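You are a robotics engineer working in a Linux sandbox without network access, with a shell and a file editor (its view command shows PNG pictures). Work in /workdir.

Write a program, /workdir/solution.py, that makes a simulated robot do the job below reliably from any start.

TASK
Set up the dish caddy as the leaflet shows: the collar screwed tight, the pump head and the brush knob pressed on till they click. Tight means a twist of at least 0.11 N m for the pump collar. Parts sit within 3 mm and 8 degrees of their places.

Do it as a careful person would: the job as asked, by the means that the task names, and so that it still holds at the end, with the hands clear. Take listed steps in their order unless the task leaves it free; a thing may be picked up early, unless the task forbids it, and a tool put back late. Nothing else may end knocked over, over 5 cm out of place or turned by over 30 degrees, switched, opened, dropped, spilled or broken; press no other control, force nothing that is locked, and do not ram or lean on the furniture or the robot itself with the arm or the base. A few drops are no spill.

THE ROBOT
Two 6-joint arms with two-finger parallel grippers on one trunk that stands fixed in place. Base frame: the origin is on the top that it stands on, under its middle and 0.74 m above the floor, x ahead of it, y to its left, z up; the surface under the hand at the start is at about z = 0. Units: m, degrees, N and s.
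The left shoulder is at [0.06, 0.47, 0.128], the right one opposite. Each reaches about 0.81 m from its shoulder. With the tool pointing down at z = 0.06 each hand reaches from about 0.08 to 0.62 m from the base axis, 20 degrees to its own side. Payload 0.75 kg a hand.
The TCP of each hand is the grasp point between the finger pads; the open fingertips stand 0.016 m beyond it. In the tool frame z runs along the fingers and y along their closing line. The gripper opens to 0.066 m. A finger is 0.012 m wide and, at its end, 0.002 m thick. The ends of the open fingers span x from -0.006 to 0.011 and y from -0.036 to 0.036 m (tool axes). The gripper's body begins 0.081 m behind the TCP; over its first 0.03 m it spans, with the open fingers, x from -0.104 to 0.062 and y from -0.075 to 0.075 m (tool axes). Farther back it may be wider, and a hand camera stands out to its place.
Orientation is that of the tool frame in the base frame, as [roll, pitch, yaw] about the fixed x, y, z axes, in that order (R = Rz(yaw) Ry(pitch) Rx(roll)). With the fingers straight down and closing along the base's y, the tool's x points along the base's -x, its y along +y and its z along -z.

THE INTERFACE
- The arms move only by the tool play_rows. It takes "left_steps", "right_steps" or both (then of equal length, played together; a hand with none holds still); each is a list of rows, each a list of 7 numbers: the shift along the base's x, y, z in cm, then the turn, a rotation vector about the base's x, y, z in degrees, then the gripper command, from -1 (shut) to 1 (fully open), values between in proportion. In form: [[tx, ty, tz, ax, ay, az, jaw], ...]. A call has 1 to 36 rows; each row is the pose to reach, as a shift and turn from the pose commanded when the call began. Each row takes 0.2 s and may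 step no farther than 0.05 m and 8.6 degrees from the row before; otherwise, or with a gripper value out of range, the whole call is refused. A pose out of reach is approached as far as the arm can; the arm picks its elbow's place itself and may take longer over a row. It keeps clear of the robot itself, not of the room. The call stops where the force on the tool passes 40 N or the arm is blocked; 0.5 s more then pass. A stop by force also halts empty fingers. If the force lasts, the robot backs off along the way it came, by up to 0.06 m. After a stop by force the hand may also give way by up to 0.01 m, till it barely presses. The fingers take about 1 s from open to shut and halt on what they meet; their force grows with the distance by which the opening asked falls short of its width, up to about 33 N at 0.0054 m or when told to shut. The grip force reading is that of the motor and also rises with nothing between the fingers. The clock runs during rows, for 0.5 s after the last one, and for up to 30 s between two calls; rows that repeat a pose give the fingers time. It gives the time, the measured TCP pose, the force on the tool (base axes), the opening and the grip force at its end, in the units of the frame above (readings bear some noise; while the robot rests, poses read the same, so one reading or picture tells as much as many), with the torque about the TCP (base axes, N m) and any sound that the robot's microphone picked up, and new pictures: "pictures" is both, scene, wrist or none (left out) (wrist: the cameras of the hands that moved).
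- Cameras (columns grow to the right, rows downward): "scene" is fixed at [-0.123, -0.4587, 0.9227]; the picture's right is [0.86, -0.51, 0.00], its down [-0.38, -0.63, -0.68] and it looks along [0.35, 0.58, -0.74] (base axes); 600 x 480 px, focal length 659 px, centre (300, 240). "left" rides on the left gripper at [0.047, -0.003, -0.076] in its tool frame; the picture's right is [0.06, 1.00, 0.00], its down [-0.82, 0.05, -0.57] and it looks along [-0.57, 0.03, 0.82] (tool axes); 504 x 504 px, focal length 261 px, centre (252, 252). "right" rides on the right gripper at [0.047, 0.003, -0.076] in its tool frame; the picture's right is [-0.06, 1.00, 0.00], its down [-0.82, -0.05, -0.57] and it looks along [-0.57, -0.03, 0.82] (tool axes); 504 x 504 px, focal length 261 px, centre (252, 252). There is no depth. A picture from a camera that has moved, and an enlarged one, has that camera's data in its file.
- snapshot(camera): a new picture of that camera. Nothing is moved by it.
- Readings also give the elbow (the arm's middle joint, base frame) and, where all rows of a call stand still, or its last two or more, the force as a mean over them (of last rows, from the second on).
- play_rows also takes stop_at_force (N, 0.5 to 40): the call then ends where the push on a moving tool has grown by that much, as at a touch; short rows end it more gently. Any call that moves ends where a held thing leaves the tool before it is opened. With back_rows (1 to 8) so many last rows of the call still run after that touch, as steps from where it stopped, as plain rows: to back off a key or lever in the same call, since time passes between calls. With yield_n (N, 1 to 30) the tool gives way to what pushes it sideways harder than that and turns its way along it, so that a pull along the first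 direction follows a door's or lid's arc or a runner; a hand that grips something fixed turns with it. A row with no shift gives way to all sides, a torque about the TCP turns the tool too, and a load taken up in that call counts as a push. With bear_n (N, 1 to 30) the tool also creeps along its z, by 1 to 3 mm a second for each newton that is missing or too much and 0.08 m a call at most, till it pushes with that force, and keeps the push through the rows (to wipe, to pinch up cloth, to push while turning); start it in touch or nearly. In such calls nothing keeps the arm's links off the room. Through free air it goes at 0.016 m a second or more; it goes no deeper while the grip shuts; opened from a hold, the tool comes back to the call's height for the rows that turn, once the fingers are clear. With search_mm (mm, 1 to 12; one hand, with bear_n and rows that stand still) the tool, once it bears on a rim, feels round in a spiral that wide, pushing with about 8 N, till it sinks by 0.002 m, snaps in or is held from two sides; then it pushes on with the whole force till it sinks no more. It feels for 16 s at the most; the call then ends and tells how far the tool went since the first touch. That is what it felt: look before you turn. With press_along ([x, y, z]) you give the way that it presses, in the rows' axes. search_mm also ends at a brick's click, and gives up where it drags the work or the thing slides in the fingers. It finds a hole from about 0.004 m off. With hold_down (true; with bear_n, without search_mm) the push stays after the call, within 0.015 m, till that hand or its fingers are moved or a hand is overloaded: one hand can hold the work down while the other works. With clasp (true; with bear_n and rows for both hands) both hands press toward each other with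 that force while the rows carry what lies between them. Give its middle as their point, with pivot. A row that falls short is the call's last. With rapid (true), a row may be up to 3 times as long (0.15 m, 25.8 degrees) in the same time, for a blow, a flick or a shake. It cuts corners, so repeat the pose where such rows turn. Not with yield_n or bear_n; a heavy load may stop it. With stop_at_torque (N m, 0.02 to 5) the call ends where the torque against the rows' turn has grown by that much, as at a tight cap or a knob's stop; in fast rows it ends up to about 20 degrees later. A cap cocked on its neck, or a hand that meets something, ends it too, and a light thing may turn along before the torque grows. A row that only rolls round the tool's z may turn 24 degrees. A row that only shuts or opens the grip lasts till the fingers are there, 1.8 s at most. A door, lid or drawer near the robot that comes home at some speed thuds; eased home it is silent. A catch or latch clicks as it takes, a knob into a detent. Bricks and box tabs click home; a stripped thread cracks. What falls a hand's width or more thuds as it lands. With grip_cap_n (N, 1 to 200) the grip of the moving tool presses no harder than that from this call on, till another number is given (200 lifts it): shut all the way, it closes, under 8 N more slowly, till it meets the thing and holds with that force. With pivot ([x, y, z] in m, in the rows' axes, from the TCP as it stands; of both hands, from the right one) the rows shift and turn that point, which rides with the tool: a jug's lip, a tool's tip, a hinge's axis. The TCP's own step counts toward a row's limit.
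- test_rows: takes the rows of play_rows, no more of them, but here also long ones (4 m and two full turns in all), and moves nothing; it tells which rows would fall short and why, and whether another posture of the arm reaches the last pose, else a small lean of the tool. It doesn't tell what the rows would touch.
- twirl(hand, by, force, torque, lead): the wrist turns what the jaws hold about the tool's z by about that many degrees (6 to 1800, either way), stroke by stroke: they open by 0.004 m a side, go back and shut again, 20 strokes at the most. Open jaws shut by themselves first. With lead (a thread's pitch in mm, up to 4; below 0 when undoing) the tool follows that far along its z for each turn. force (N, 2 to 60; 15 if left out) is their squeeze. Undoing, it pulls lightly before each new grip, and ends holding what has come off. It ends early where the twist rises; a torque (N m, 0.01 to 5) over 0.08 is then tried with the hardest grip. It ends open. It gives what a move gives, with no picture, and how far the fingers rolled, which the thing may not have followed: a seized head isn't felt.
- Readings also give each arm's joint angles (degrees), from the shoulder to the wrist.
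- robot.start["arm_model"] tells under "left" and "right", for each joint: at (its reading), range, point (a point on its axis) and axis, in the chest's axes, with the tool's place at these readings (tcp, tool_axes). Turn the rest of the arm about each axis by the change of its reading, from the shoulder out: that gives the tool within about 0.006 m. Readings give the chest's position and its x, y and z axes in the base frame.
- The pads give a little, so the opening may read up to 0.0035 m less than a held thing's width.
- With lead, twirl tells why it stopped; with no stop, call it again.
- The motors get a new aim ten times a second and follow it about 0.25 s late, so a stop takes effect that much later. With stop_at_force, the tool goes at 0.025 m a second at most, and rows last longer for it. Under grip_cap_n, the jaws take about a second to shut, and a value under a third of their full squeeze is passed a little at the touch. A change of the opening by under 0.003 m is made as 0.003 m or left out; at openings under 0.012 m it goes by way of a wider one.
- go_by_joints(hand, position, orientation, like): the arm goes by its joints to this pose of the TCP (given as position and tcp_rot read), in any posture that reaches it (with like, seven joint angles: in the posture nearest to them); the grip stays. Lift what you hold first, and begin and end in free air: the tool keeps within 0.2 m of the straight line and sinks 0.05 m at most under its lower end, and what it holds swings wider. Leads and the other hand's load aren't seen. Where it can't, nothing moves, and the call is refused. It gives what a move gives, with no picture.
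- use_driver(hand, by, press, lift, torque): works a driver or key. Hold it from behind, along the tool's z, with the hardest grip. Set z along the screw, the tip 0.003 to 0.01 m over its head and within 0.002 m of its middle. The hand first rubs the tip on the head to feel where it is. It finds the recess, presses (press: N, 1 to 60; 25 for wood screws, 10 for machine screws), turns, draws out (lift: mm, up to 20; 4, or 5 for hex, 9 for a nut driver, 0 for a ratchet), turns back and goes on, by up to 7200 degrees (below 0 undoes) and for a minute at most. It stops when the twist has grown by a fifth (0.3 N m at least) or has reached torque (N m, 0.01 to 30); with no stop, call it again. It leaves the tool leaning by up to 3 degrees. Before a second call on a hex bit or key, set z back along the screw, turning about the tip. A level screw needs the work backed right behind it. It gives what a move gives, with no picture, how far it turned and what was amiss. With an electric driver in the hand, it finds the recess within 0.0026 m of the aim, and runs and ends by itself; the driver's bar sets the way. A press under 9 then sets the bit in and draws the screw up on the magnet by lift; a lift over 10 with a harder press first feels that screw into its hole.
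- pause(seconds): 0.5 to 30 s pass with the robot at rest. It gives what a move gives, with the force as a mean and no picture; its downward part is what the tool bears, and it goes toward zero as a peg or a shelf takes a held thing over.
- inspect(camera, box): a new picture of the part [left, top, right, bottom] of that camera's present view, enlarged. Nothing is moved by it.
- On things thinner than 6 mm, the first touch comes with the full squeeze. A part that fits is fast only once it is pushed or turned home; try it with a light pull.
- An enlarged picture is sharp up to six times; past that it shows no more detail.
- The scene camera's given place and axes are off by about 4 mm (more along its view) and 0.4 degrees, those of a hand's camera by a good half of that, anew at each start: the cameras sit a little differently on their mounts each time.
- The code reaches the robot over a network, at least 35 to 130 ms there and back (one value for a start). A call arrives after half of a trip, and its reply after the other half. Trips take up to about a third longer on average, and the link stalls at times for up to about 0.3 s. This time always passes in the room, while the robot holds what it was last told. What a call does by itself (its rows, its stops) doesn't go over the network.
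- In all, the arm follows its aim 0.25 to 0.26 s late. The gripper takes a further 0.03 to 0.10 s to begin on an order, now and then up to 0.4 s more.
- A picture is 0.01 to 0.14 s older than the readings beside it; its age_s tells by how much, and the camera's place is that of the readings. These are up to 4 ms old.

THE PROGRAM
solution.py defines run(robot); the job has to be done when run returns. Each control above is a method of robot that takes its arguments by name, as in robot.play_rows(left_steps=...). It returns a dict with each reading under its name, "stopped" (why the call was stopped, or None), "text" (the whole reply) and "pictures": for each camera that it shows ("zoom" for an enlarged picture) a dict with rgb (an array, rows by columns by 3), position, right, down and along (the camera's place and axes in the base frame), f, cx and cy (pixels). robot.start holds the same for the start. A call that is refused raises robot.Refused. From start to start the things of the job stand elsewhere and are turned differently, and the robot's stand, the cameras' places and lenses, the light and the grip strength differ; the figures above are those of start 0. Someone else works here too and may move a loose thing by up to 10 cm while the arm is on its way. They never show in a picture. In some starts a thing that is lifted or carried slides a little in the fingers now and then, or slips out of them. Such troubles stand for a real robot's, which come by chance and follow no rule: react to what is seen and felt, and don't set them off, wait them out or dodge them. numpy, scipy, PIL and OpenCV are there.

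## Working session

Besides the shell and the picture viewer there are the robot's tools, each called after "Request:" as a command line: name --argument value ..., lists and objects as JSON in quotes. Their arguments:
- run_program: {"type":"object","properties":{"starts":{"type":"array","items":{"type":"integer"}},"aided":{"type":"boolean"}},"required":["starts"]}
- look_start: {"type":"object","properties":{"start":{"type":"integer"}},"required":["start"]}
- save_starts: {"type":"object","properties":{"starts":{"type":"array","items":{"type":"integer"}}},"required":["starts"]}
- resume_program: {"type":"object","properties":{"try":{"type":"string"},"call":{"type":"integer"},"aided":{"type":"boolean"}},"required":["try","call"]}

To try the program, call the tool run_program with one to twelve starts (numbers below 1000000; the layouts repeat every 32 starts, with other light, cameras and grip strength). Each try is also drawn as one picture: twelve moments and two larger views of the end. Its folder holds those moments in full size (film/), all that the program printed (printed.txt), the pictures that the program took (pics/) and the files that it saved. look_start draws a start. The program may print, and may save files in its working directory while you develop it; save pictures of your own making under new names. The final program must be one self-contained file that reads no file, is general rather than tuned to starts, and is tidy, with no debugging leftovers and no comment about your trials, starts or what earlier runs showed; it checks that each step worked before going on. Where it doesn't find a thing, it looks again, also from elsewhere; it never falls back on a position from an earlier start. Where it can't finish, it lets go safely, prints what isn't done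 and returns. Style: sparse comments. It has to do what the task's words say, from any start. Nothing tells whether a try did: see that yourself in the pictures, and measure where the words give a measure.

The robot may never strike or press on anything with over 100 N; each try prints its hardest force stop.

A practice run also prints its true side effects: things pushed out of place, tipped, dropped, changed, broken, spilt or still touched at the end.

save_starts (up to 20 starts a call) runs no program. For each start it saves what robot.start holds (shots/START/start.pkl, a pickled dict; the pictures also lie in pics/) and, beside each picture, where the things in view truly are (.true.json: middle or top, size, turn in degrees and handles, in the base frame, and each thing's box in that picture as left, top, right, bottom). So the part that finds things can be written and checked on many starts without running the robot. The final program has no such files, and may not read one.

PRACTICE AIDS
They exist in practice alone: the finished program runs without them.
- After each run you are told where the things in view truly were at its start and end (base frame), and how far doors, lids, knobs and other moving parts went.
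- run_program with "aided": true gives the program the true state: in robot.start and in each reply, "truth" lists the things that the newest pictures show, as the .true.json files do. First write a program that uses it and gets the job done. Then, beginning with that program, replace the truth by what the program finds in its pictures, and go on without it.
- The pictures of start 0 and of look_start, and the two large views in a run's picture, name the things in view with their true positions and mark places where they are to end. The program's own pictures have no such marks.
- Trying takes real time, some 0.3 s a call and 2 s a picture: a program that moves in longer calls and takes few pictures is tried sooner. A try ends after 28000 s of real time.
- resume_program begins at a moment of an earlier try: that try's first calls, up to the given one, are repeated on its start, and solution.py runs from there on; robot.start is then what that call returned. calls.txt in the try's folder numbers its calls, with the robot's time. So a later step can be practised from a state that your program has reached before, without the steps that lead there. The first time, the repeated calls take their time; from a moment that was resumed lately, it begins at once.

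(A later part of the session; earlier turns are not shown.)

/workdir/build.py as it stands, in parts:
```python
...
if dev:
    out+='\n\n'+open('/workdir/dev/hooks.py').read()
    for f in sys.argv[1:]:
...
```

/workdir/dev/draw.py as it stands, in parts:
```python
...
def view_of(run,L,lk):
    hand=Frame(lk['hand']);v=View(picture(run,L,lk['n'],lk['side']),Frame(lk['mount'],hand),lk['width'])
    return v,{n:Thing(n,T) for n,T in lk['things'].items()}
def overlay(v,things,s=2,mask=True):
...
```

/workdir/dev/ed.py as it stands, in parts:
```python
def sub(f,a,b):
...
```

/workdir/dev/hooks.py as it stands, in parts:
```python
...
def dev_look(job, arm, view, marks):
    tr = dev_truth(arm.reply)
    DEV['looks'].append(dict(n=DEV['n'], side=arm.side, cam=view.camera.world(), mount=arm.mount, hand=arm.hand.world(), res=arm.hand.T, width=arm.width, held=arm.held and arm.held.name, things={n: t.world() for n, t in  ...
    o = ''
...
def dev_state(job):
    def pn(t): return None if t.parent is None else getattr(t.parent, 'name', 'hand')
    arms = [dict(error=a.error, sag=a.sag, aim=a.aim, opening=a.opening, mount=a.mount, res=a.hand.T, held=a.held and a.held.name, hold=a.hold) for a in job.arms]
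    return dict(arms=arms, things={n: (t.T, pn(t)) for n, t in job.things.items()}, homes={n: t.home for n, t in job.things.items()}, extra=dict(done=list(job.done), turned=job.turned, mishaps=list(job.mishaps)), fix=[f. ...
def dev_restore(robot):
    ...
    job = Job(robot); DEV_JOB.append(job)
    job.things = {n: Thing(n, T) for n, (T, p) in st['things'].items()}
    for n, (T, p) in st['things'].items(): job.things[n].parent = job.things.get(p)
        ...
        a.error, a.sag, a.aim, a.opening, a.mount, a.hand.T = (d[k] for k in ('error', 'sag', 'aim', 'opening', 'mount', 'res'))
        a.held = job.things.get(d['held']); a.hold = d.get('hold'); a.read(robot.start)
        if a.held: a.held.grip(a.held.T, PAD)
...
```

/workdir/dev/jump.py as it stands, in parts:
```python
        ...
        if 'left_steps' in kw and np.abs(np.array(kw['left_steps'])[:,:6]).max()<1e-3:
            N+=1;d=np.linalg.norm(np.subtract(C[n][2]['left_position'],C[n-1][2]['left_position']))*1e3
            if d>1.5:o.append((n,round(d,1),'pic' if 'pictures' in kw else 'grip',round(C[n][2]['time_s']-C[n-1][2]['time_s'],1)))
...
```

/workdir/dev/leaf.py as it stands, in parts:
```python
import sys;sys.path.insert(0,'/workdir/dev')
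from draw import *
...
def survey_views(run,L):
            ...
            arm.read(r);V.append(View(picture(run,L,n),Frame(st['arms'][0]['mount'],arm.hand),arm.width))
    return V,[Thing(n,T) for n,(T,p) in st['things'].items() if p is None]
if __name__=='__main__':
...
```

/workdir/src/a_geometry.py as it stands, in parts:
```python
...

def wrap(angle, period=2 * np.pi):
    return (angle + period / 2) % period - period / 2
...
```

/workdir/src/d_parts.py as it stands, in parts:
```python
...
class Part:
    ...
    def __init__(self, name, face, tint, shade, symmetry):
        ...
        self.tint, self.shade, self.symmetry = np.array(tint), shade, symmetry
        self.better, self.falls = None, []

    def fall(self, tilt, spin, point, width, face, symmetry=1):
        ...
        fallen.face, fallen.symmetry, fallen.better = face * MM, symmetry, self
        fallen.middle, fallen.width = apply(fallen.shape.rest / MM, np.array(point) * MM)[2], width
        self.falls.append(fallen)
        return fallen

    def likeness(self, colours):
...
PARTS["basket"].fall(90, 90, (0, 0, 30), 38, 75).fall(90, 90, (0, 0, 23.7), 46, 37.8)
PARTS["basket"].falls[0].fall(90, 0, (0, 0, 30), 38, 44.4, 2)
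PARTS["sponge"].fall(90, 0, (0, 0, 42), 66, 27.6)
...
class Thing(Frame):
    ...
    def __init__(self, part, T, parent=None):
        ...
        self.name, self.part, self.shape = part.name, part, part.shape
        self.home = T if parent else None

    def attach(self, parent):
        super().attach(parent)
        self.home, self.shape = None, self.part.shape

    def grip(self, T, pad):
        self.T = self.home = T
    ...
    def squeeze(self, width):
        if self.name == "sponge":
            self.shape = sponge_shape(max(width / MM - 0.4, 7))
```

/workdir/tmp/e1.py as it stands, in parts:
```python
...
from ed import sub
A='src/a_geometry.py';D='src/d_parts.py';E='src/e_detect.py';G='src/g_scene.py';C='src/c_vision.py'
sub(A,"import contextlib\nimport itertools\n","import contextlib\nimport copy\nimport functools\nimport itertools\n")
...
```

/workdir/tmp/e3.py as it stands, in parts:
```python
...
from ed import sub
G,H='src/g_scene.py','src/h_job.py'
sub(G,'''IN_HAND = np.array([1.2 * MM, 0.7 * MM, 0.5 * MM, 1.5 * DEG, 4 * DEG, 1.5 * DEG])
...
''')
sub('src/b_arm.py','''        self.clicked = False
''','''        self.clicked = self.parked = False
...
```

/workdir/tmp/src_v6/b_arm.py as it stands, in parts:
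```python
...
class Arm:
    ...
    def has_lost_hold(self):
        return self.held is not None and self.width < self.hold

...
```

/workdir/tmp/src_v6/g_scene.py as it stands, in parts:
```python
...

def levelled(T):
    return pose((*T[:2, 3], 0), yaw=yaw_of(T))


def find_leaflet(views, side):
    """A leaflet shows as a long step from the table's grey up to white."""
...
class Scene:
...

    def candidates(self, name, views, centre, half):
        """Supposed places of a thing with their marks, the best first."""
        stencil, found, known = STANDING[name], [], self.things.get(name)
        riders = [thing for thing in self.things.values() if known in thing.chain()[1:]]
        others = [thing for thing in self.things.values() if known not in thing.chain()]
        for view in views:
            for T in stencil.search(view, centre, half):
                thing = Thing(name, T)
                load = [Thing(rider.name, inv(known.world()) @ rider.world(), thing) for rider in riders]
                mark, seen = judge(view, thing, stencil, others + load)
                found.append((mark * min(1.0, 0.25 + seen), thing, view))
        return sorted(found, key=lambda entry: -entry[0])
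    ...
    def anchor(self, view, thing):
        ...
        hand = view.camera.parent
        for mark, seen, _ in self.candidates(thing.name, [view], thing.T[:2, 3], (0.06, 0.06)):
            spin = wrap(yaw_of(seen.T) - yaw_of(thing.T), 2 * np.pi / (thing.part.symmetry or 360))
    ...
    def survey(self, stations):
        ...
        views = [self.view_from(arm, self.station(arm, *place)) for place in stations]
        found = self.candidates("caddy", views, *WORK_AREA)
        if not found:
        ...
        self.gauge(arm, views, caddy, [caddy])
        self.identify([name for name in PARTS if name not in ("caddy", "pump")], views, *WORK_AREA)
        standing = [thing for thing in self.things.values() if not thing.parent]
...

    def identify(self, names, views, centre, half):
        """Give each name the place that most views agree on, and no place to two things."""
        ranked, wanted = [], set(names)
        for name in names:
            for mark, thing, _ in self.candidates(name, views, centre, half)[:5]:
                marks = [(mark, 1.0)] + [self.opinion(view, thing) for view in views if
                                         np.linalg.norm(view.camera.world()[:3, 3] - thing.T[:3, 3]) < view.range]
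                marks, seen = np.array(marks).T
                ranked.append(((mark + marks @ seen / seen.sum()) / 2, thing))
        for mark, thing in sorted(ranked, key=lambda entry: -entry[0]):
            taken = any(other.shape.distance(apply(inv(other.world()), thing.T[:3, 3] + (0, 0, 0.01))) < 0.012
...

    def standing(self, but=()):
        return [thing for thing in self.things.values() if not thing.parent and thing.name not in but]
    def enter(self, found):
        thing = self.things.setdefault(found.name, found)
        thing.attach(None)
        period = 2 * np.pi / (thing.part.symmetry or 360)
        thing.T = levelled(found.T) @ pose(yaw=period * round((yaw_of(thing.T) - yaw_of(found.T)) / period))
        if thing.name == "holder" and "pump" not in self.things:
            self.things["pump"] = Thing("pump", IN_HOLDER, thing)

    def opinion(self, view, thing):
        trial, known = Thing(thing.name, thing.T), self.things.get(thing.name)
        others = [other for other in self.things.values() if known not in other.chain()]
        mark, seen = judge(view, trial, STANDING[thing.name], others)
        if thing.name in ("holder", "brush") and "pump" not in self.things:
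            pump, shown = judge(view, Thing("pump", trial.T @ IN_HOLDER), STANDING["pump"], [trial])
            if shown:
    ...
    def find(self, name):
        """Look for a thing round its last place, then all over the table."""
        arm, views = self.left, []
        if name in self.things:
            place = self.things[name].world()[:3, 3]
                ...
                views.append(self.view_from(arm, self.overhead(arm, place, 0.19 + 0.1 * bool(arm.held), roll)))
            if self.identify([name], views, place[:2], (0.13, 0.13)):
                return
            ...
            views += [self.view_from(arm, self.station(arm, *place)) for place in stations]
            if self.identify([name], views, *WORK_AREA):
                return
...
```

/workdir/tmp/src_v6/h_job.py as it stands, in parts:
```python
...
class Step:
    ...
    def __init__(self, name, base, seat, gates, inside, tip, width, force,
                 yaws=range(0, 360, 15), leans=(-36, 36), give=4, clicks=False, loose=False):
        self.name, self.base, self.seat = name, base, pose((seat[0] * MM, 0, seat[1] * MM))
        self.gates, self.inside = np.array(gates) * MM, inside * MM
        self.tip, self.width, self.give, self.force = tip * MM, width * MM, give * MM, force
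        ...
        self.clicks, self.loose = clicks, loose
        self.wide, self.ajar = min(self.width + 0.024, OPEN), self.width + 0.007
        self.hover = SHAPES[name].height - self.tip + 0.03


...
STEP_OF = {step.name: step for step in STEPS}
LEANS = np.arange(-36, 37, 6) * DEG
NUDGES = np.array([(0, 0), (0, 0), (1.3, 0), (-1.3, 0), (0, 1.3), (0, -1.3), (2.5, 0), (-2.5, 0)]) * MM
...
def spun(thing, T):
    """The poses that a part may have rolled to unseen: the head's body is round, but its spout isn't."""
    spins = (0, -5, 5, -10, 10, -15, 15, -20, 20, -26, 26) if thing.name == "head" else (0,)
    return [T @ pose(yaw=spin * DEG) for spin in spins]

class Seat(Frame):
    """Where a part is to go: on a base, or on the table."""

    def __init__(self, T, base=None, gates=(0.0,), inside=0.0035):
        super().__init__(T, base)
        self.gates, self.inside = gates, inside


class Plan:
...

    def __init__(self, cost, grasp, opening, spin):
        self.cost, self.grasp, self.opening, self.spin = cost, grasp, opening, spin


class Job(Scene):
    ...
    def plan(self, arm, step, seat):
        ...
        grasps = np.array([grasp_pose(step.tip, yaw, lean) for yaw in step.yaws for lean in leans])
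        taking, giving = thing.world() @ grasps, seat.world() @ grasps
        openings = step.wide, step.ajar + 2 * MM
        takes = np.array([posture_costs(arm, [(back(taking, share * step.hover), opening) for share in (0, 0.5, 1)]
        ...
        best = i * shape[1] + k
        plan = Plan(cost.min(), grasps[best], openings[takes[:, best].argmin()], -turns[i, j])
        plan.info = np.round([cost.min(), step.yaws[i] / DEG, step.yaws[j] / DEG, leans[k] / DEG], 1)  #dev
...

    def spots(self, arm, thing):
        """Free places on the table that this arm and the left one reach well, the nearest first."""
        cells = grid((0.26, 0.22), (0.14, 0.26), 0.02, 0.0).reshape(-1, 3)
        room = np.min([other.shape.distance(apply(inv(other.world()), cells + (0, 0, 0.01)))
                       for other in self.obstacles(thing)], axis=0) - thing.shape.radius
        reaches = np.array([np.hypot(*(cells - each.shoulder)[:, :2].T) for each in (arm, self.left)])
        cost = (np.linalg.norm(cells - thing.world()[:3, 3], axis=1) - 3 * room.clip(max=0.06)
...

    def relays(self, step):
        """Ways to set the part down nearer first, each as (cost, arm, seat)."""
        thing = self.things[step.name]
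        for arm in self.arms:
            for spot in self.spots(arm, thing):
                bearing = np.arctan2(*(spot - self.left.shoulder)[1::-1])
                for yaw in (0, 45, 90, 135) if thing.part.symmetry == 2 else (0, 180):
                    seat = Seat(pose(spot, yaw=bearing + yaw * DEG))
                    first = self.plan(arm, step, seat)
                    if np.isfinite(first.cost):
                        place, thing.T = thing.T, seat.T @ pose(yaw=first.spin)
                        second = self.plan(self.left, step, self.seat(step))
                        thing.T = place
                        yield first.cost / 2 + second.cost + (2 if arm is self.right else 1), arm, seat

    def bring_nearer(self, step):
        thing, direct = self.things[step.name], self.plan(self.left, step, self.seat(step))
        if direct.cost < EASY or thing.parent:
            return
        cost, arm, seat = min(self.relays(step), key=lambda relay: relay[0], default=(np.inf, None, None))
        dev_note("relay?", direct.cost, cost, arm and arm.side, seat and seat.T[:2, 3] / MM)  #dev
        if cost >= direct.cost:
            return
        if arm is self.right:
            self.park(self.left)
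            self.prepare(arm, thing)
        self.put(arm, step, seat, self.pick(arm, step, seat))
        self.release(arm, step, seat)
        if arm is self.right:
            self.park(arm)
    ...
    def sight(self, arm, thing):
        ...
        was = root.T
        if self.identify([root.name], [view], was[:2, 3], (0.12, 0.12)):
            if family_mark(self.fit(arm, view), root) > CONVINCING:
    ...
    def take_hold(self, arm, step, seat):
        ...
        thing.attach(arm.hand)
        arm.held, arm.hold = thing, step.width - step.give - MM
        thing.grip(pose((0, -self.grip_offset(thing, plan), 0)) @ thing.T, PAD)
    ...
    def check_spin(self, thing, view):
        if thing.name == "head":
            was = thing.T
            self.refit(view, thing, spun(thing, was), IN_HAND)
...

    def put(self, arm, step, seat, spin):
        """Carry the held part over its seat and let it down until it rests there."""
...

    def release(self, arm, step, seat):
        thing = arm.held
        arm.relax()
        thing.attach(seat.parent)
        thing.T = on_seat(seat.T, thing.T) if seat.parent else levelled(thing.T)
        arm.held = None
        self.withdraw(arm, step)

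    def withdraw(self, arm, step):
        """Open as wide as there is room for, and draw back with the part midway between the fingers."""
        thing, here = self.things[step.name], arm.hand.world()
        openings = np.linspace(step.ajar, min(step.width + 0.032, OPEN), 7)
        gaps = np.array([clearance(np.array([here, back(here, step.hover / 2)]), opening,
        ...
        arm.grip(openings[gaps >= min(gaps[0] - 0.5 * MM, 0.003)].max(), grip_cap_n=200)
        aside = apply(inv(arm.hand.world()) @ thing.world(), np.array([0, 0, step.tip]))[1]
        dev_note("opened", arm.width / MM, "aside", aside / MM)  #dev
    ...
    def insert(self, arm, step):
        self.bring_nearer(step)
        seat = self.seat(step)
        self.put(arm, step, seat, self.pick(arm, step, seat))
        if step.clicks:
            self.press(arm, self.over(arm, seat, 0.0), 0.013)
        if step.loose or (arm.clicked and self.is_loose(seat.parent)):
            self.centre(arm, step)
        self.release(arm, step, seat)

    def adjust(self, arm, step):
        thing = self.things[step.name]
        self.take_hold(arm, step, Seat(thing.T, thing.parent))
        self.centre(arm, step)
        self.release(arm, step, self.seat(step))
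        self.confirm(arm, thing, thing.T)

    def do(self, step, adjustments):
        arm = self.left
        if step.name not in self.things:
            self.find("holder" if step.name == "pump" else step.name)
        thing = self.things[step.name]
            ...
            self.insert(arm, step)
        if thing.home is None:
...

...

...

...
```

```bash
cd /workdir && cat > tmp/e2.py <<'EOF'
import sys;sys.path.insert(0,'/workdir/dev')
from ed import sub
A='src/a_geometry.py';B='src/b_arm.py';D='src/d_parts.py';E='src/e_detect.py';G='src/g_scene.py';C='src/c_vision.py';H='src/h_job.py'
sub(D,'''        fallen.middle, fallen.width = apply(fallen.shape.rest / MM, np.array(point) * MM)[2], width
        self.falls.append(fallen)
        return fallen
''','''        fallen.middle, fallen.width = apply(fallen.shape.rest, np.array(point) * MM)[2] / MM, width
        self.poses.append(fallen)
        return fallen
''')
sub(D,"self.better, self.falls = None, []","self.better, self.poses = None, [self]")
sub(D,'PARTS["basket"].falls[0].fall','PARTS["basket"].poses[1].fall')
sub(D,'''        self.home = T if parent else None
''','''        self.home, self.dropped = T if parent else None, False
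''')
sub(D,'''        self.home, self.shape = None, self.part.shape
''','''        self.home, self.dropped, self.shape = None, False, self.part.shape
''')
sub(D,'''        if self.name == "sponge":
            self.shape = sponge_shape(max(width / MM - 0.4, 7))
''','''        if self.part is PARTS["sponge"]:
            self.shape = sponge_shape(np.clip(width / MM - 0.4, 7, 27.6))
''')
sub(B,"return self.held is not None and self.width < self.hold","return self.held is not None and self.width < self.hold.width - self.hold.give - MM")

sub(G,'''    def candidates(self, name, views, centre, half):
        """Supposed places of a thing with their marks, the best first."""
        stencil, found, known = STANDING[name], [], self.things.get(name)
''','''    def candidates(self, part, views, centre, half):
        """Supposed places of a part with their marks, the best first."""
        found, known = [], self.things.get(part.name)
''')
sub(G,'''            for T in stencil.search(view, centre, half):
                thing = Thing(name, T)
                load = [Thing(rider.name, inv(known.world()) @ rider.world(), thing) for rider in riders]
                mark, seen = judge(view, thing, stencil, others + load)
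''','''            for T in stencil_of(part).search(view, centre, half):
                thing = Thing(part, T)
                load = [Thing(rider.part, inv(known.world()) @ rider.world(), thing) for rider in riders]
                mark, seen = judge(view, thing, others + load)
''')
sub(G,"self.candidates(thing.name, [view], thing.T[:2, 3], (0.06, 0.06))","self.candidates(thing.part, [view], thing.T[:2, 3], (0.06, 0.06))")
sub(G,'self.candidates("caddy", views, *WORK_AREA)','self.candidates(PARTS["caddy"], views, *WORK_AREA)')
sub(G,'self.identify([name for name in PARTS if name not in ("caddy", "pump")], views, *WORK_AREA)','self.identify([part for part in PARTS.values() if part.name not in ("caddy", "pump")], views, *WORK_AREA)')
sub(G,'''    def identify(self, names, views, centre, half):
        """Give each name the place that most views agree on, and no place to two things."""
        ranked, wanted = [], set(names)
        for name in names:
            for mark, thing, _ in self.candidates(name, views, centre, half)[:5]:
''','''    def identify(self, parts, views, centre, half):
        """Give each part the place that most views agree on, and no place to two things."""
        ranked, wanted = [], {part.name for part in parts}
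        for part in parts:
            for mark, thing, _ in self.candidates(part, views, centre, half)[:5]:
''')
sub(G,'''                ranked.append(((mark + marks @ seen / seen.sum()) / 2, thing))
''','''                ranked.append(((mark + marks @ seen / seen.sum()) / 2 - self.surprise(part), thing))
                dev_note("  maybe", part.name, part.poses.index(part), round(100 * ranked[-1][0]), thing.T[:2, 3] / MM) if len(wanted) == 1 else 0  #dev
''')
sub(G,'''    def standing(self, but=()):''','''    def surprise(self, part):
        """A part is slow to be taken for fallen unless it has been dropped."""
        known = self.things.get(part.name)
        return 0.15 * bool(part.better and not (known and (known.dropped or known.part.better)))

    def standing(self, but=()):''')
sub(G,'''        thing = self.things.setdefault(found.name, found)
        thing.attach(None)
''','''        thing = self.things.setdefault(found.name, found)
        thing.part = found.part
        thing.attach(None)
''')
sub(G,'Thing("pump", IN_HOLDER, thing)','Thing(PARTS["pump"], IN_HOLDER, thing)')
sub(G,"trial, known = Thing(thing.name, thing.T)","trial, known = Thing(thing.part, thing.T)")
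sub(G,"judge(view, trial, STANDING[thing.name], others)","judge(view, trial, others)")
sub(G,'judge(view, Thing("pump", trial.T @ IN_HOLDER), STANDING["pump"], [trial])','judge(view, Thing(PARTS["pump"], trial.T @ IN_HOLDER), [trial])')
sub(G,'''        arm, views = self.left, []
        if name in self.things:''','''        arm, views, parts = self.left, [], PARTS[name].poses[name == "pump":]
        if name in self.things:''')
sub(G,"self.identify([name], views, place[:2], (0.13, 0.13))","self.identify(parts, views, place[:2], (0.13, 0.13))")
sub(G,"self.identify([name], views, *WORK_AREA)","self.identify(parts, views, *WORK_AREA)")

sub(H,'''                 yaws=range(0, 360, 15), leans=(-36, 36), give=4, clicks=False, loose=False):
        self.name, self.base, self.seat = name, base, pose((seat[0] * MM, 0, seat[1] * MM))
''','''                 yaws=range(0, 360, 15), leans=(-36, 36), give=4, clicks=False, loose=False, part=None):
        self.name, self.part = name, part or PARTS[name]
        self.base, self.seat = base, pose((seat[0] * MM, 0, seat[1] * MM))
''')
sub(H,'''        self.wide, self.ajar = min(self.width + 0.024, OPEN), self.width + 0.007
        self.hover = SHAPES[name].height - self.tip + 0.03
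''','''        self.wide, self.narrow, self.ajar = np.minimum(self.width + np.array([24, 9, 7]) * MM, OPEN)
        self.hover = self.part.shape.height - self.tip + 0.03
''')
sub(H,"LEANS = np.arange(-36, 37, 6) * DEG","LEANS = np.arange(-54, 55, 6) * DEG")
sub(H,'''if thing.name == "head" else (0,)
    return [T''','''if thing.part is PARTS["head"] else (0,)
    return [T''')
sub(H,'''    """Where a part is to go: on a base, or on the table."""

    def __init__(self, T, base=None, gates=(0.0,), inside=0.0035):
        super().__init__(T, base)
        self.gates, self.inside = gates, inside
''','''    """Where a part is to go, on a base or on the table, and how it is to be tipped on the way."""

    def __init__(self, T, base=None, gates=(0.0,), inside=0.0035, tipped=np.eye(4)):
        super().__init__(T, base)
        self.gates, self.inside, self.tipped = gates, inside, tipped
''')
sub(H,'''    def __init__(self, cost, grasp, opening, spin):
        self.cost, self.grasp, self.opening, self.spin = cost, grasp, opening, spin
''','''    def __init__(self, cost, at_seat, grasp, opening, spin):
        self.cost, self.at_seat, self.grasp, self.opening, self.spin = cost, at_seat, grasp, opening, spin
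''')
sub(H,"seat.world() @ grasps\n        openings = step.wide, step.ajar + 2 * MM","seat.world() @ seat.tipped @ grasps\n        openings = step.wide, step.narrow")
sub(H,"Plan(cost.min(), grasps[best],","Plan(cost.min(), give.min(), grasps[best],")
sub(H,'''    def spots(self, arm, thing):
        """Free places on the table that this arm and the left one reach well, the nearest first."""''','''    def spots(self, arm, thing, part):
        """Places on the table with room for the part, that this arm and the left one reach well."""''')
sub(H,"axis=0) - thing.shape.radius\n","axis=0) - part.shape.radius\n")
sub(H,'''    def relays(self, step):
        """Ways to set the part down nearer first, each as (cost, arm, seat)."""
        thing = self.things[step.name]
        for arm in self.arms:
            for spot in self.spots(arm, thing):
                bearing = np.arctan2(*(spot - self.left.shoulder)[1::-1])
                for yaw in (0, 45, 90, 135) if thing.part.symmetry == 2 else (0, 180):
                    seat = Seat(pose(spot, yaw=bearing + yaw * DEG))
                    first = self.plan(arm, step, seat)
                    if np.isfinite(first.cost):
                        place, thing.T = thing.T, seat.T @ pose(yaw=first.spin)
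                        second = self.plan(self.left, step, self.seat(step))
                        thing.T = place
                        yield first.cost / 2 + second.cost + (2 if arm is self.right else 1), arm, seat

    def bring_nearer(self, step):
        thing, direct = self.things[step.name], self.plan(self.left, step, self.seat(step))
        if direct.cost < EASY or thing.parent:
            return
        cost, arm, seat = min(self.relays(step), key=lambda relay: relay[0], default=(np.inf, None, None))
''','''    def rests(self, arm, thing, part, symmetry, tipped=np.eye(4)):
        """Seats where the part may wait: on the table, or for the pump in its holder."""
        yaws = np.arange(0, 360 / symmetry if symmetry else 1, 45) * DEG
        if part is PARTS["pump"]:
            return [Seat(IN_HOLDER @ pose(yaw=yaw), self.things["holder"], [0.038], tipped=tipped) for yaw in yaws]
        return [Seat(pose(spot, yaw=np.arctan2(*(spot - self.left.shoulder)[1::-1]) + yaw), tipped=tipped)
                for spot in self.spots(arm, thing, part) for yaw in yaws]

    def relays(self, step, goal):
        """Ways to set the part down in a better place first, each as (cost, arm, seat)."""
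        thing = self.things[step.name]
        for arm in self.arms:
            for seat in self.rests(arm, thing, thing.part, thing.part.symmetry):
                first = self.plan(arm, step, seat)
                if np.isfinite(first.cost):
                    place, thing.T = thing.T, seat.T @ pose(yaw=first.spin)
                    second = self.plan(self.left, step, goal)
                    thing.T = place
                    yield first.cost / 2 + second.cost + (2 if arm is self.right else 1), arm, seat

    def bring_nearer(self, step, goal):
        thing, direct = self.things[step.name], self.plan(self.left, step, goal)
        if direct.cost < EASY or thing.parent:
            return
        cost, arm, seat = min(self.relays(step, goal), key=lambda relay: relay[0], default=(np.inf, None, None))
''')
sub(H,'''        self.put(arm, step, seat, self.pick(arm, step, seat))
        self.release(arm, step, seat)
        if arm is self.right:''','''        self.put(arm, seat, self.pick(arm, step, seat))
        self.release(arm, seat)
        if arm is self.right:''')
sub(H,"self.identify([root.name], [view]","self.identify([root.part], [view]")
sub(H,'''            if arm is self.right:
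                raise Trouble("it has been moved")
''','''            if arm is self.right or thing.part is not step.part:
                raise Trouble("it has been moved")
''')
sub(H,"arm.held, arm.hold = thing, step.width - step.give - MM","arm.held, arm.hold = thing, step")
sub(H,'''        if thing.name == "head":
            was = thing.T''','''        if thing.part is PARTS["head"]:
            was = thing.T''')
sub(H,"def put(self, arm, step, seat, spin):","def put(self, arm, seat, spin):")
sub(H,'''    def release(self, arm, step, seat):
        thing = arm.held
        arm.relax()
        thing.attach(seat.parent)
        thing.T = on_seat(seat.T, thing.T) if seat.parent else levelled(thing.T)
        arm.held = None
        self.withdraw(arm, step)

    def withdraw(self, arm, step):
        """Open as wide as there is room for, and draw back with the part midway between the fingers."""
        thing, here = self.things[step.name], arm.hand.world()
''','''    def release(self, arm, seat):
        thing, gripped = arm.held, apply(inv(arm.held.home), PAD)
        arm.relax()
        thing.attach(seat.parent)
        thing.T = on_seat(seat.T, thing.T) if seat.parent else levelled(thing.T)
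        arm.held = None
        self.withdraw(arm, arm.hold, gripped)

    def withdraw(self, arm, step, gripped):
        """Open as wide as there is room for, and draw back with the gripped point midway between the fingers."""
        thing, here = self.things[step.name], arm.hand.world()
''')
sub(H,"thing.world(), np.array([0, 0, step.tip]))[1]","thing.world(), gripped)[1]")
sub(H,'''        self.bring_nearer(step)
        seat = self.seat(step)
        self.put(arm, step, seat, self.pick(arm, step, seat))
''','''        seat = self.seat(step)
        self.bring_nearer(step, seat)
        self.put(arm, seat, self.pick(arm, step, seat))
''')
sub(H,'''            self.centre(arm, step)
        self.release(arm, step, seat)
''','''            self.centre(arm, step)
        self.release(arm, seat)

    def landing(self, arm, step):
        """The best seat to tip a fallen part onto."""
        thing, better = self.things[step.name], step.part.better
        seats = self.rests(arm, thing, better, 1, better.shape.rest @ thing.shape.back)
        if not seats:
            raise Trouble("there is no place to stand it up")
        plans = [self.plan(arm, step, seat) for seat in seats]
        return seats[np.lexsort([[plan.at_seat for plan in plans], [plan.cost for plan in plans]])[0]]

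    def tip_back(self, arm, thing):
        """Turn a fallen part in the air toward standing, and set it down."""
        part = thing.part
        step = Step(part.name, None, (0, 0), [0], 0, part.middle - 8, part.width, STEP_OF[part.name].force,
                    (0, 180) if part.symmetry else range(0, 360, 15), (-54, 54), STEP_OF[part.name].give, part=part)
        self.bring_nearer(step, self.landing(arm, step))
        seat = self.landing(arm, step)
        spin = self.pick(arm, step, seat)
        thing.part, thing.shape = part.better, part.better.shape
        thing.grip(thing.T @ pose(yaw=-spin) @ inv(seat.tipped), PAD)
        self.put(arm, seat, 0.0)
        self.release(arm, seat)

    def retrieve(self, arm, thing):
        if thing.name == "pump":
            thing.attach(self.things["holder"])
            with contextlib.suppress(Trouble):
                return self.confirm(arm, thing, IN_HOLDER)
            thing.fall()
        self.search_for(thing.name)
''')
sub(H,"self.release(arm, step, self.seat(step))\n        self.confirm","self.release(arm, self.seat(step))\n        self.confirm")
sub(H,'''        thing = self.things[step.name]
        if not arm.clicked and''','''        thing = self.things[step.name]
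        if thing.dropped:
            self.retrieve(arm, thing)
        while thing.part.better:
            self.tip_back(arm, thing)
        if not arm.clicked and''')
sub(H,'''    def set_aside(self, arm, step, choice):
        thing = arm.held
        arm.retreat(up(arm.hand.world(), 0.01))
        seats = [Seat(pose(spot, yaw=yaw_of(thing.world()))) for spot in self.spots(arm, thing)]
        if thing.name == "pump":
            seats = [Seat(IN_HOLDER, self.things["holder"], [0.038])]
        if not seats:
            raise Trouble("there is no place to set it down")
        seat = seats[choice % len(seats)]
        self.put(arm, step, seat, yaw_of(inv(seat.world()) @ thing.world()))
        self.release(arm, step, seat)
''','''    def set_aside(self, arm, choice):
        thing = arm.held
        arm.retreat(up(arm.hand.world(), 0.01))
        seats = self.rests(arm, thing, thing.part, 0)
        if not seats:
            raise Trouble("there is no place to set it down")
        seat = seats[choice % len(seats)]
        seat.T = on_seat(seat.T, seat.T @ inv(seat.world()) @ thing.world())
        self.put(arm, seat, 0.0)
        self.release(arm, seat)
''')
sub(H,"return self.release(arm, step, self.seat(step))","return self.release(arm, self.seat(step))")
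sub(H,"return self.set_aside(arm, step, choice)","return self.set_aside(arm, choice)")
sub(H,'''        thing, arm.held = arm.held, None
        thing.attach(None)
        thing.T = levelled(thing.T)
''','''        arm.held.fall()
        arm.held = None
''')
sub(D,'''    def grip(self, T, pad):''','''    def fall(self):
        self.attach(None)
        self.T, self.dropped = levelled(self.T), True

    def grip(self, T, pad):''')
sub(G,'''def levelled(T):
    return pose((*T[:2, 3], 0), yaw=yaw_of(T))


''','')
sub(A,'''def wrap(angle,''','''def levelled(T):
    return pose((*T[:2, 3], 0), yaw=yaw_of(T))


def wrap(angle,''')
# dev tools
K='dev/hooks.py'
sub(K,"held=a.held and a.held.name, hold=a.hold)","held=a.held and a.held.name)")
sub(K,"homes={n: t.home","parts={n: t.part.poses.index(t.part) for n, t in job.things.items()}, homes={n: t.home")
sub(K,"job.things = {n: Thing(n, T) for","job.things = {n: Thing(PARTS[n].poses[st.get('parts', {}).get(n, 0)], T) for")
sub(K,"a.hold = d.get('hold');","a.hold = STEP_OF.get(d['held']);")
sub(K,"things={n: t.world() for n, t in job.things.items()},","things={n: t.world() for n, t in job.things.items()}, parts={n: t.part.poses.index(t.part) for n, t in job.things.items()},")
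sub('dev/draw.py',"{n:Thing(n,T) for n,T in lk['things'].items()}","{n:Thing(PARTS[n].poses[lk.get('parts',{}).get(n,0)],T) for n,T in lk['things'].items()}")
sub('dev/leaf.py',"Thing(n,T)","Thing(PARTS[n],T)")
EOF
python3 tmp/e2.py && python3 build.py && python3 -c "import solution" && cat dev/study.py
```

```text
import sys,pickle,time;sys.path.insert(0,'../src')
import h_job;from h_job import *
from lay import things,NAME
h_job.dev_note=lambda *a:None
for s in map(int,sys.argv[1:]) if len(sys.argv)>1 else range(32):
    st=pickle.load(open(f'../shots/{s}/start.pkl','rb'));job=Job(type('R',(),dict(start=st)));d=things(s)
    for n,t in d.items():
        if n in NAME:
            job.things[NAME[n]]=Thing(NAME[n],pose((*t['centre'][:2],0),yaw=t['yaw']*DEG))
    miss=[n for n in PARTS if n not in job.things]
    if 'holder' in job.things: job.things['pump']=Thing('pump',IN_HOLDER,job.things['holder'])
    foot=max(.467,max(t.world()[0,3] for t in job.things.values())+.05)
    job.fixtures+=[leaflet_fixture(foot,.2),leaflet_fixture(foot,-.24)]
    o=f'{s} ';t0=time.time()
    for step in STEPS:
        if step.name not in job.things: job.things[step.name]=Thing(step.name,step.seat,job.things[step.base]);o+=f'({step.name}) ';continue
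        seat=job.seat(step);p=job.plan(job.left,step,seat);o+=f'{step.name[:3]} {p.cost:.1f}/{p.info[3]:.0f}'
        if p.cost>EASY and step.name!='pump':
            c,arm,sp=min(job.relays(step),key=lambda r:r[0],default=(np.inf,None,None))
            if c<p.cost or not np.isfinite(c): o+=f'[{c:.1f}{arm and arm.side[0].upper()}]'
        o+=' ';t=job.things[step.name];t.parent=seat.parent;t.T=t.home=seat.T
    print(o,round(time.time()-t0),flush=True)
```

```bash
cd /workdir && cat > tmp/e3.py <<'EOF'
import sys;sys.path.insert(0,'/workdir/dev')
from ed import sub
H='src/h_job.py'
sub(H,"seat.T = on_seat(seat.T, seat.T @ inv(seat.world()) @ thing.world())","seat.T = seat.T @ pose(yaw=yaw_of(inv(seat.world()) @ thing.world()))")
EOF
python3 tmp/e3.py
cat > dev/droptest.py <<'EOF'
NAMES = ['basket', 'brush', 'bottle', 'knob', 'cup', 'basket', 'collar', 'head', 'sponge', 'pump']
def spill(job, arm, step, rng):
    thing = job.things[step.name]
    job.pick(arm, step, Seat(levelled(thing.world())))
    spots = job.spots(arm, thing, max(thing.part.poses, key=lambda p: p.shape.radius * (p.name != 'pump')))
    for _ in range(400):
        spot = spots[rng.integers(len(spots))]
        d = rng.uniform(0, 6.3); a = rng.uniform(55, 100) * DEG
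        W = pose(spot, turn((np.cos(d) * a, np.sin(d) * a, 0))) @ pose((0, 0, -thing.shape.height / 2), yaw=rng.uniform(0, 6.3))
        W = up(W, rng.uniform(0.008, 0.04) - apply(W, thing.shape.skin)[:, 2].min())
        T = W @ inv(thing.T)
        if np.isfinite(posture_costs(arm, [(T[None], step.wide), (back(T, .05)[None], step.wide)], job.obstacles(thing))[0]) and clearance(T[None], step.wide, job.obstacles(thing))[0] > .01: break
    else: raise Trouble('nospill')
    job.go(arm, T, 0.06)
    arm.grip(step.wide, grip_cap_n=200); job.lose(arm)
    arm.retreat(up(back(arm.hand.world(), .04), .03))

def true_of(job, name):
    arm = job.left; arm.play([arm.aim], pictures='both')
    t = dev_truth(arm.reply).get(name)
    return t and f"t{t['tilt']}z{t['centre'][2] / MM:.0f}"

def mend(job, name):
    arm, thing, step = job.left, job.things[name], STEP_OF[name]; o = ''
    for attempt in range(3):
        try:
            job.park(job.right)
            if thing.dropped: job.retrieve(arm, thing)
            o += f' v{thing.part.poses.index(thing.part)}'
            while thing.part.better: job.tip_back(arm, thing); o += '>'
            return o, True
        except Trouble as e:
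            o += f' [{DEV["n"]} {str(e)[:40]}]'
        for a in job.arms:
            if not a.parked: job.mishaps.append(a.hand.world()); job.let_go(a, step)
    return o, False

def run(robot):
    robot = dev_wrap(robot); job = Job(robot); DEV_JOB.append(job)
    job.survey(SURVEY); arm = job.left
    rng = np.random.default_rng(int(abs(robot.start['left_position'][0]) * 1e4))
    for name in NAMES:
        step, thing = STEP_OF[name], job.things[name]
        if thing.part.better or thing.dropped: continue
        try:
            if np.hypot(*(thing.world()[:3, 3] - arm.shoulder)[:2]) > 0.55: continue
            spill(job, arm, step, rng)
        except Trouble as e:
            builtins.print(name, e, end=' | '); job.let_go(arm, step); continue
        builtins.print(name, true_of(job, name), f'c{DEV["n"]}', end='')
        o, ok = mend(job, name)
        builtins.print(o, true_of(job, name), end=' | ')
    dev_save(job)
EOF
python3 build.py dev/droptest.py && python3 -c "import solution"
```

```text
(no output)
```

Request:
run_program --starts '[1,103]' --aided true

```text
start 1: the program ran to its end; ended at 1105 s after 374 calls; force stops 1, the hardest at 40 N; side effects: caddy sponge is still touched; picture: runs/026_start1/film.png
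truly, at the start (base frame, m): stoneware caddy middle [0.327, 0.169, 0.017], turned -90.0 degrees; amber soap bottle middle [0.33, 0.488, 0.052], turned 4.0 degrees; soap pump middle [0.394, 0.396, 0.068], turned -64.0 degrees; drip cup middle [0.262, 0.372, 0.013], turned -5.0 degrees; pot brush middle [0.45, 0.125, 0.023], turned 58.0 degrees; sponge basket middle [0.431, -0.003, 0.023], turned -85.0 degrees; dry orange sponge middle [0.323, 0.019, 0.036], turned 58.0 degrees; pump collar middle [0.464, 0.366, 0.008], turned -3.0 degrees; pump head middle [0.233, 0.247, 0.009], turned 89.0 degrees; brush knob middle [0.176, -0.011, 0.014], turned 74.0 degrees; burr ring middle [0.405, -0.365, 0.012], turned -90.0 degrees; shaft bridge middle [0.325, -0.37, 0.008], turned -90.0 degrees; wooden pump holder middle [0.394, 0.396, 0.023], turned -64.0 degrees; mill case middle [0.365, -0.24, 0.037], turned -90.0 degrees; coffee mill leaflet middle [0.614, -0.24, 0.133], turned -90.0 degrees; grounds drawer middle [0.245, -0.242, 0.018], turned 0.0 degrees
truly, at the end (base frame, m): stoneware caddy middle [0.327, 0.169, 0.017], turned -90.0 degrees; amber soap bottle middle [0.102, 0.236, 0.025], turned 143.0 degrees; soap pump middle [0.395, 0.396, 0.068], turned -64.0 degrees; drip cup middle [0.351, 0.366, 0.013], turned 75.0 degrees; pot brush middle [0.087, 0.066, 0.022], turned 153.0 degrees; sponge basket middle [0.431, -0.003, 0.023], turned -85.0 degrees; dry orange sponge middle [0.252, 0.127, 0.123], turned 122.0 degrees; pump collar middle [0.318, 0.337, 0.008], turned -106.0 degrees; pump head middle [0.206, 0.251, 0.009], turned -5.0 degrees; brush knob middle [0.096, -0.012, 0.014], turned 106.0 degrees; bean hopper middle [0.265, -0.115, 0.017],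 turned -90.0 degrees; knurled grind nut middle [0.35, -0.12, 0.005], turned -90.0 degrees; mill crank middle [0.255, -0.377, 0.019], turned -90.0 degrees; shaft bridge middle [0.325, -0.37, 0.008], turned -90.0 degrees; burr ring middle [0.405, -0.365, 0.012], turned -90.0 degrees; wooden pump holder middle [0.395, 0.396, 0.023], turned -64.0 degrees
brush t147z22 c39 v1 [97 it has been moved] v2 [106 the grip missed it] v2 [118 the grip missed it] t146z22 | bottle t90z25 c137 v1 [151 the grip missed it] v1 [161 the grip missed it] v1 [172 the grip missed it] t90z25 | knob t0z14 c190 v0 t0z14 | cup t0z13 c212 v2 [227 the grip missed it] v2 [239 the grip missed it] v2 [248 the grip missed it] t0z13 | collar t180z8 c266 v2 [279 the grip missed it] v2 [290 the grip missed it] v2 [297 stopped in row 4 (left hand): the force ] t180z8 | head t0z9 c315 v0 t0z9 | sponge t90z14 c338 v1 [350 the grip missed it] v1 [359 the grip missed it] v1 [369 the grip missed it] t90z43 | pump stopped in row 8 (left hand): the held thing left the tool; the commanded pose is now the measured one |

start 103: the program ran to its end; ended at 1550 s after 453 calls; force stops 0; side effects: none; picture: runs/026_start103/film.png
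truly, at the start (base frame, m): stoneware caddy middle [0.384, 0.202, 0.017], turned 160.0 degrees; amber soap bottle middle [0.445, 0.36, 0.052], turned -91.0 degrees; soap pump middle [0.296, 0.37, 0.068], turned -100.0 degrees; drip cup middle [0.181, 0.243, 0.013], turned -102.0 degrees; pot brush middle [0.342, 0.05, 0.023], turned -149.0 degrees; sponge basket middle [0.371, -0.057, 0.023], turned -99.0 degrees; dry orange sponge middle [0.114, 0.144, 0.036], turned 101.0 degrees; pump collar middle [0.211, 0.363, 0.008], turned 90.0 degrees; pump head middle [0.137, 0.34, 0.009], turned -87.0 degrees; brush knob middle [0.413, 0.07, 0.014], turned 149.0 degrees; bean hopper middle [0.265, -0.115, 0.017], turned -90.0 degrees; knurled grind nut middle [0.35, -0.12, 0.005], turned -90.0 degrees; burr shaft middle [0.415, -0.13, 0.052], turned -90.0 degrees; mill case middle [0.365, -0.24, 0.037], turned -90.0 degrees; grounds drawer middle [0.245, -0.242, 0.018], turned 0.0 degrees; wooden pump holder middle [0.296, 0.37, 0.023], turned -100.0 degrees
truly, at the end (base frame, m): 
brush t89z22 c39 v1 [54 the grip missed it] v1 [65 the grip missed it] v1 [77 the grip missed it] t89z22 | bottle t90z25 c95 v1 [111 the grip missed it] v1 [120 the grip missed it] v1 [129 it doesn't show clearly] t90z25 | knob t90z17 c148 v1 [191 it has been moved] v0 t90z17 | cup t0z13 c209 v2 [222 the grip missed it] v2 [232 the grip missed it] v2 [242 the grip missed it] t0z13 | collar t180z8 c259 v2 [273 the grip missed it] v2 [282 the grip missed it] v2 [294 the grip missed it] None | head None c314 v1 [341 it doesn't show clearly] v1 [363 it doesn't show clearly] v1 [385 it doesn't show clearly] None | sponge None c401 v0 None | pump None c424 v1 [449 there is no way to grip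 it] v1 [450 there is no way to grip it] v1 [451 there is no way to grip it] None |
```

```bash
cd /workdir && cat dev/lg.sh; sh dev/lg.sh 026_start103 30 70 170 | head -60; grep -n "gripped" runs/026_start*/dev.txt | awk -F: '{print $3}' | tr '\n' ';'
```

```text
#!/bin/bash
# lg.sh RUN FROM TO
awk -v a=$2 -v b=$3 '{n=($1+0>0)?$1:n} n>=a && n<=b' /workdir/runs/$1/dev.txt | sed -E 's/  +/ /g; s/\[ /[/g; s/ \]/]/g; s/-0\.([] ])/0\1/g; s/([0-9])\.([] ])/\1\2/g; s/:0\./:/g' | awk '/ turn /{printf "%s:%s ", $3,$4; next} {print}' | cut -c1-${4:-150}
32 gripped 42.2 18.4
33 look brush:69 basket:60 [-0.1 -0.1 1.2 0 0.1 0] 
33 in hand [-1 1.7 -0.3 1 0.7 -0.2]
45 maybe brush 0 33 [321.9 92.3]
45 maybe brush 0 26 [345.5 90.6]
45 maybe brush 1 48 [328.5 92]
45 maybe brush 1 27 [338.6 90.7]
45 maybe brush 1 22 [349.6 94.9]
45 maybe brush 2 25 [321.6 92.3]
45 maybe brush 2 24 [351.5 89.1]
45 maybe brush 2 13 [346.8 96.4]
45 found brush 48 [328.5 92]
45 plan brush [2.3 0 0 -24]
47 look caddy:79 knob:86 brush:59 basket:82 [-0.1 0 -0.5 0.2 0 0.1] 
54 gripped 42.9 19.1
56 relay? 4.0 3.4 left [300 80]
56 plan brush [0.4 180 180 0]
59 look caddy:81 knob:81 brush:61 basket:39 [-0.4 0.4 1.1 0.2 0.1 0] 
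65 gripped 42.2 17.4
67 relay? 4.0 3.5 left [240 100]
67 plan brush [0.5 0 0 0]
70 look caddy:74 brush:65 basket:65 [-0.2 0 -0.3 0 0 0] 
32 gripped 42.8 19.6;106 gripped 42.4 19.3;118 gripped 42.4 17.7;130 gripped 48.8 33.3;151 gripped 48.8 32.8;161 gripped 48.8 33.2;172 gripped 48.8 33.2;184 gripped 32.9 33.1;205 gripped 53.0 16.1;227 gripped 53.2 12.8;239 gripped 52.6 16.2;248 gripped 52.8 12.2;259 gripped 31.9 22.8;279 gripped 31.7 22.7;290 gripped 31.7 22.0;309 gripped 20.7 32.9;331 gripped 18.4 5.4;350 gripped 53.0 3.0;359 gripped 50.9 5.7;369 gripped 52.8 6.2;32 gripped 42.2 18.4;54 gripped 42.9 19.1;65 gripped 42.2 17.4;77 gripped 42.2 19.0;88 gripped 49.0 32.7;111 gripped 49.0 33.1;120 gripped 49.0 32.8;141 gripped 32.7 33.2;202 gripped 52.4 12.7;222 gripped 52.8 15.8;232 gripped 52.4 12.7;242 gripped 52.8 16.1;252 gripped 31.5 22.9;273 gripped 31.9 22.9;282 gripped 31.5 22.4;294 gripped 31.9 22.5;307 gripped 20.5 33.3;395 gripped 19.0 4.1;417 gripped 10.6 23.0;
```

```bash
cd /workdir && python3 -c "
import pickle
L=pickle.load(open('runs/026_start103/log.pkl','rb'))
for n,(c,kw,r) in enumerate(L['calls']):
    if r.get('pictures') and n>250 and n<330: print(n,r['time_s'],list(r['pictures']),len(r.get('truth',[])),end=' ; ')
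print(L['calls'][314][2]['text'][:600])
"; tail -n1 runs/025*/dev.txt | grep cpu; tail -n1 runs/026*/dev.txt; ls runs/026_start103/pics | wc -l
```

```text
253 775.5 ['left'] 16 ; 259 791.0 ['scene', 'left'] 16 ; 262 807.2 ['left'] 16 ; 265 819.6 ['left'] 16 ; 268 856.7 ['left'] 16 ; 277 900.0 ['left'] 16 ; 287 945.8 ['left'] 16 ; 297 958.9 ['scene', 'left'] 0 ; 300 972.1 ['left'] 0 ; 308 981.6 ['left'] 0 ; 314 999.5 ['scene', 'left'] 0 ; 317 1014.8 ['left'] 0 ; 320 1027.0 ['left'] 0 ; 322 1047.5 ['left'] 0 ; 324 1056.2 ['left'] 0 ; 327 1068.7 ['left'] 0 ; 329 1078.1 ['left'] 0 ; time_s: 999.5
left_position: [0.243, 0.0516, 0.104]
left_tcp_rot: [143.7, 40.6, 9.1]
left_force: [0.1, -2.1, -7.0]
left_mean force: [-1.26, -1.17, -6.83]
left_torque: [-0.03, -0.18, 0.27]
left_gripper_width: 0.0448
left_grasp_force: 0.0
left_joint angles: [46.8, 16.9, 0.0, 107.9, 63.0, 59.2, -147.0]
left_elbow: [0.1589, 0.365, 0.398]
right_position: [0.3273, -0.4712, 0.2986]
right_tcp_rot: [-179.9, 0.0, 179.9]
right_force: [0.0, 0.8, 0.6]
right_mean force: [-0.18, 0.25, -0.04]
right_torque: [0.03, -0.06, 0.01]
right_gripper_width: 0.0661
right_grasp_force: 0.1
right_joint angles: [-0.2, -16.0,
cpu 43 calls 401 time 708.3
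cpu 43 calls 204 time 406.6
cpu 41 calls 398 time 693.6
cpu 43 calls 371 time 652.6
cpu 47 calls 403 time 724.5
cpu 51 calls 402 time 739.1
cpu 44 calls 411 time 719.8
cpu 43 calls 370 time 687.1
cpu 41 calls 371 time 652.1
cpu 43 calls 388 time 705.2
cpu 44 calls 352 time 653.5
cpu 45 calls 394 time 717.9
==> runs/026_start1/dev.txt <==
cpu 254 calls 374 time 1105.4

==> runs/026_start103/dev.txt <==
cpu 325 calls 453 time 1550.0
286
```

View /workdir/runs/026_start103/film.png

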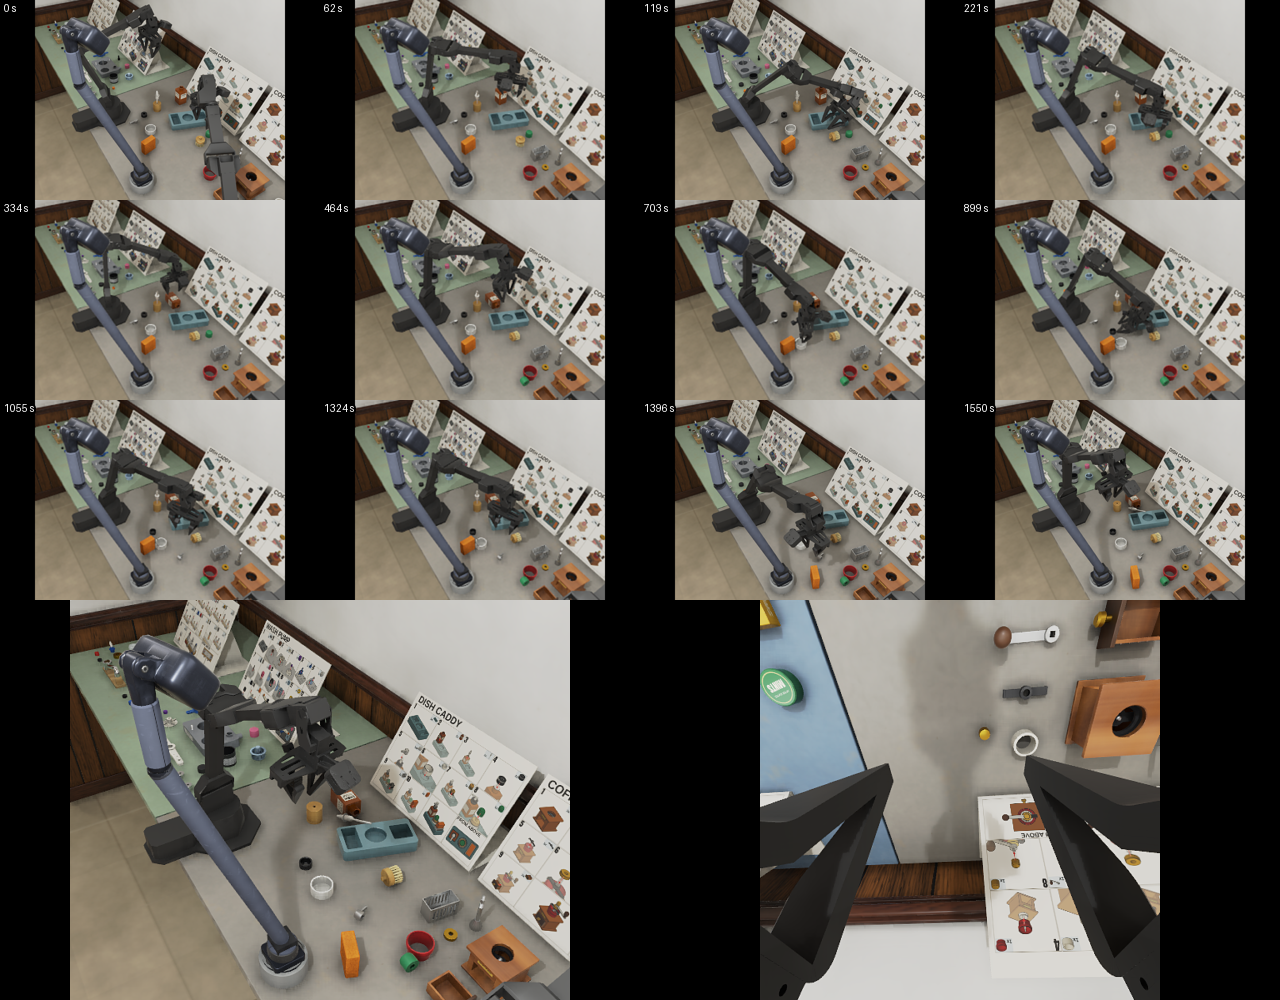

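```bash
cd /workdir && python3 -c "
import pickle,glob,os
for d in sorted(glob.glob('runs/02[356]*'))[-16:]:
    L=pickle.load(open(d+'/log.pkl','rb'))
    P=[(n,len(r.get('truth',[])),r['time_s']) for n,(c,kw,r) in enumerate(L['calls']) if r.get('pictures')]
    z=[i for i,p in enumerate(P) if p[1]==0]
    print(d,len(P),len(glob.glob(d+'/pics/*.png')),z[:1],P[z[0]] if z else '')
"; ls runs/026_start103/pics | tail -5; python3 - <<'EOF'
import pickle
L=pickle.load(open('/workdir/runs/026_start103/log.pkl','rb'))
print([k for k in L['calls'][297][2] if k not in L['calls'][287][2]],[k for k in L['calls'][287][2] if k not in L['calls'][297][2]]); print(L['calls'][297][2]['text'][-500:])
EOF
```

```text
runs/023_start126 77 79 [] 
runs/023_start130 78 80 [] 
runs/025_start129 86 88 [] 
runs/025_start131 39 41 [] 
runs/025_start132 83 85 [] 
runs/025_start147 75 77 [] 
runs/025_start148 88 90 [] 
runs/025_start149 87 89 [] 
runs/025_start151 84 86 [] 
runs/025_start155 75 77 [] 
runs/025_start156 77 79 [] 
runs/025_start157 78 80 [] 
runs/025_start158 75 77 [] 
runs/025_start159 82 84 [] 
runs/026_start1 92 108 [] 
runs/026_start103 125 143 [70] (297, 0, 958.9)
496_left.png
500_left.json
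500_left.png
500_scene.json
500_scene.png
[] []
]
right_position: [0.3273, -0.4712, 0.2986]
right_tcp_rot: [-179.9, 0.0, 179.9]
right_force: [0.2, 0.1, -0.5]
right_mean force: [0.1, -0.06, 0.19]
right_torque: [-0.02, 0.0, 0.0]
right_gripper_width: 0.0661
right_grasp_force: 0.1
right_joint angles: [-0.2, -16.0, 0.0, 93.4, -0.1, 102.7, -0.2]
right_elbow: [0.035, -0.4698, 0.4331]
left joints allow a turn about the tool's z of: [120.0, -220.0]
chest position: [0.0001, -0.0001, 0.128]
chest axes: [[1.0, 0.0, 0.0], [0.0, 1.0, 0.0], [0.0, 0.0, 1.0]]
```

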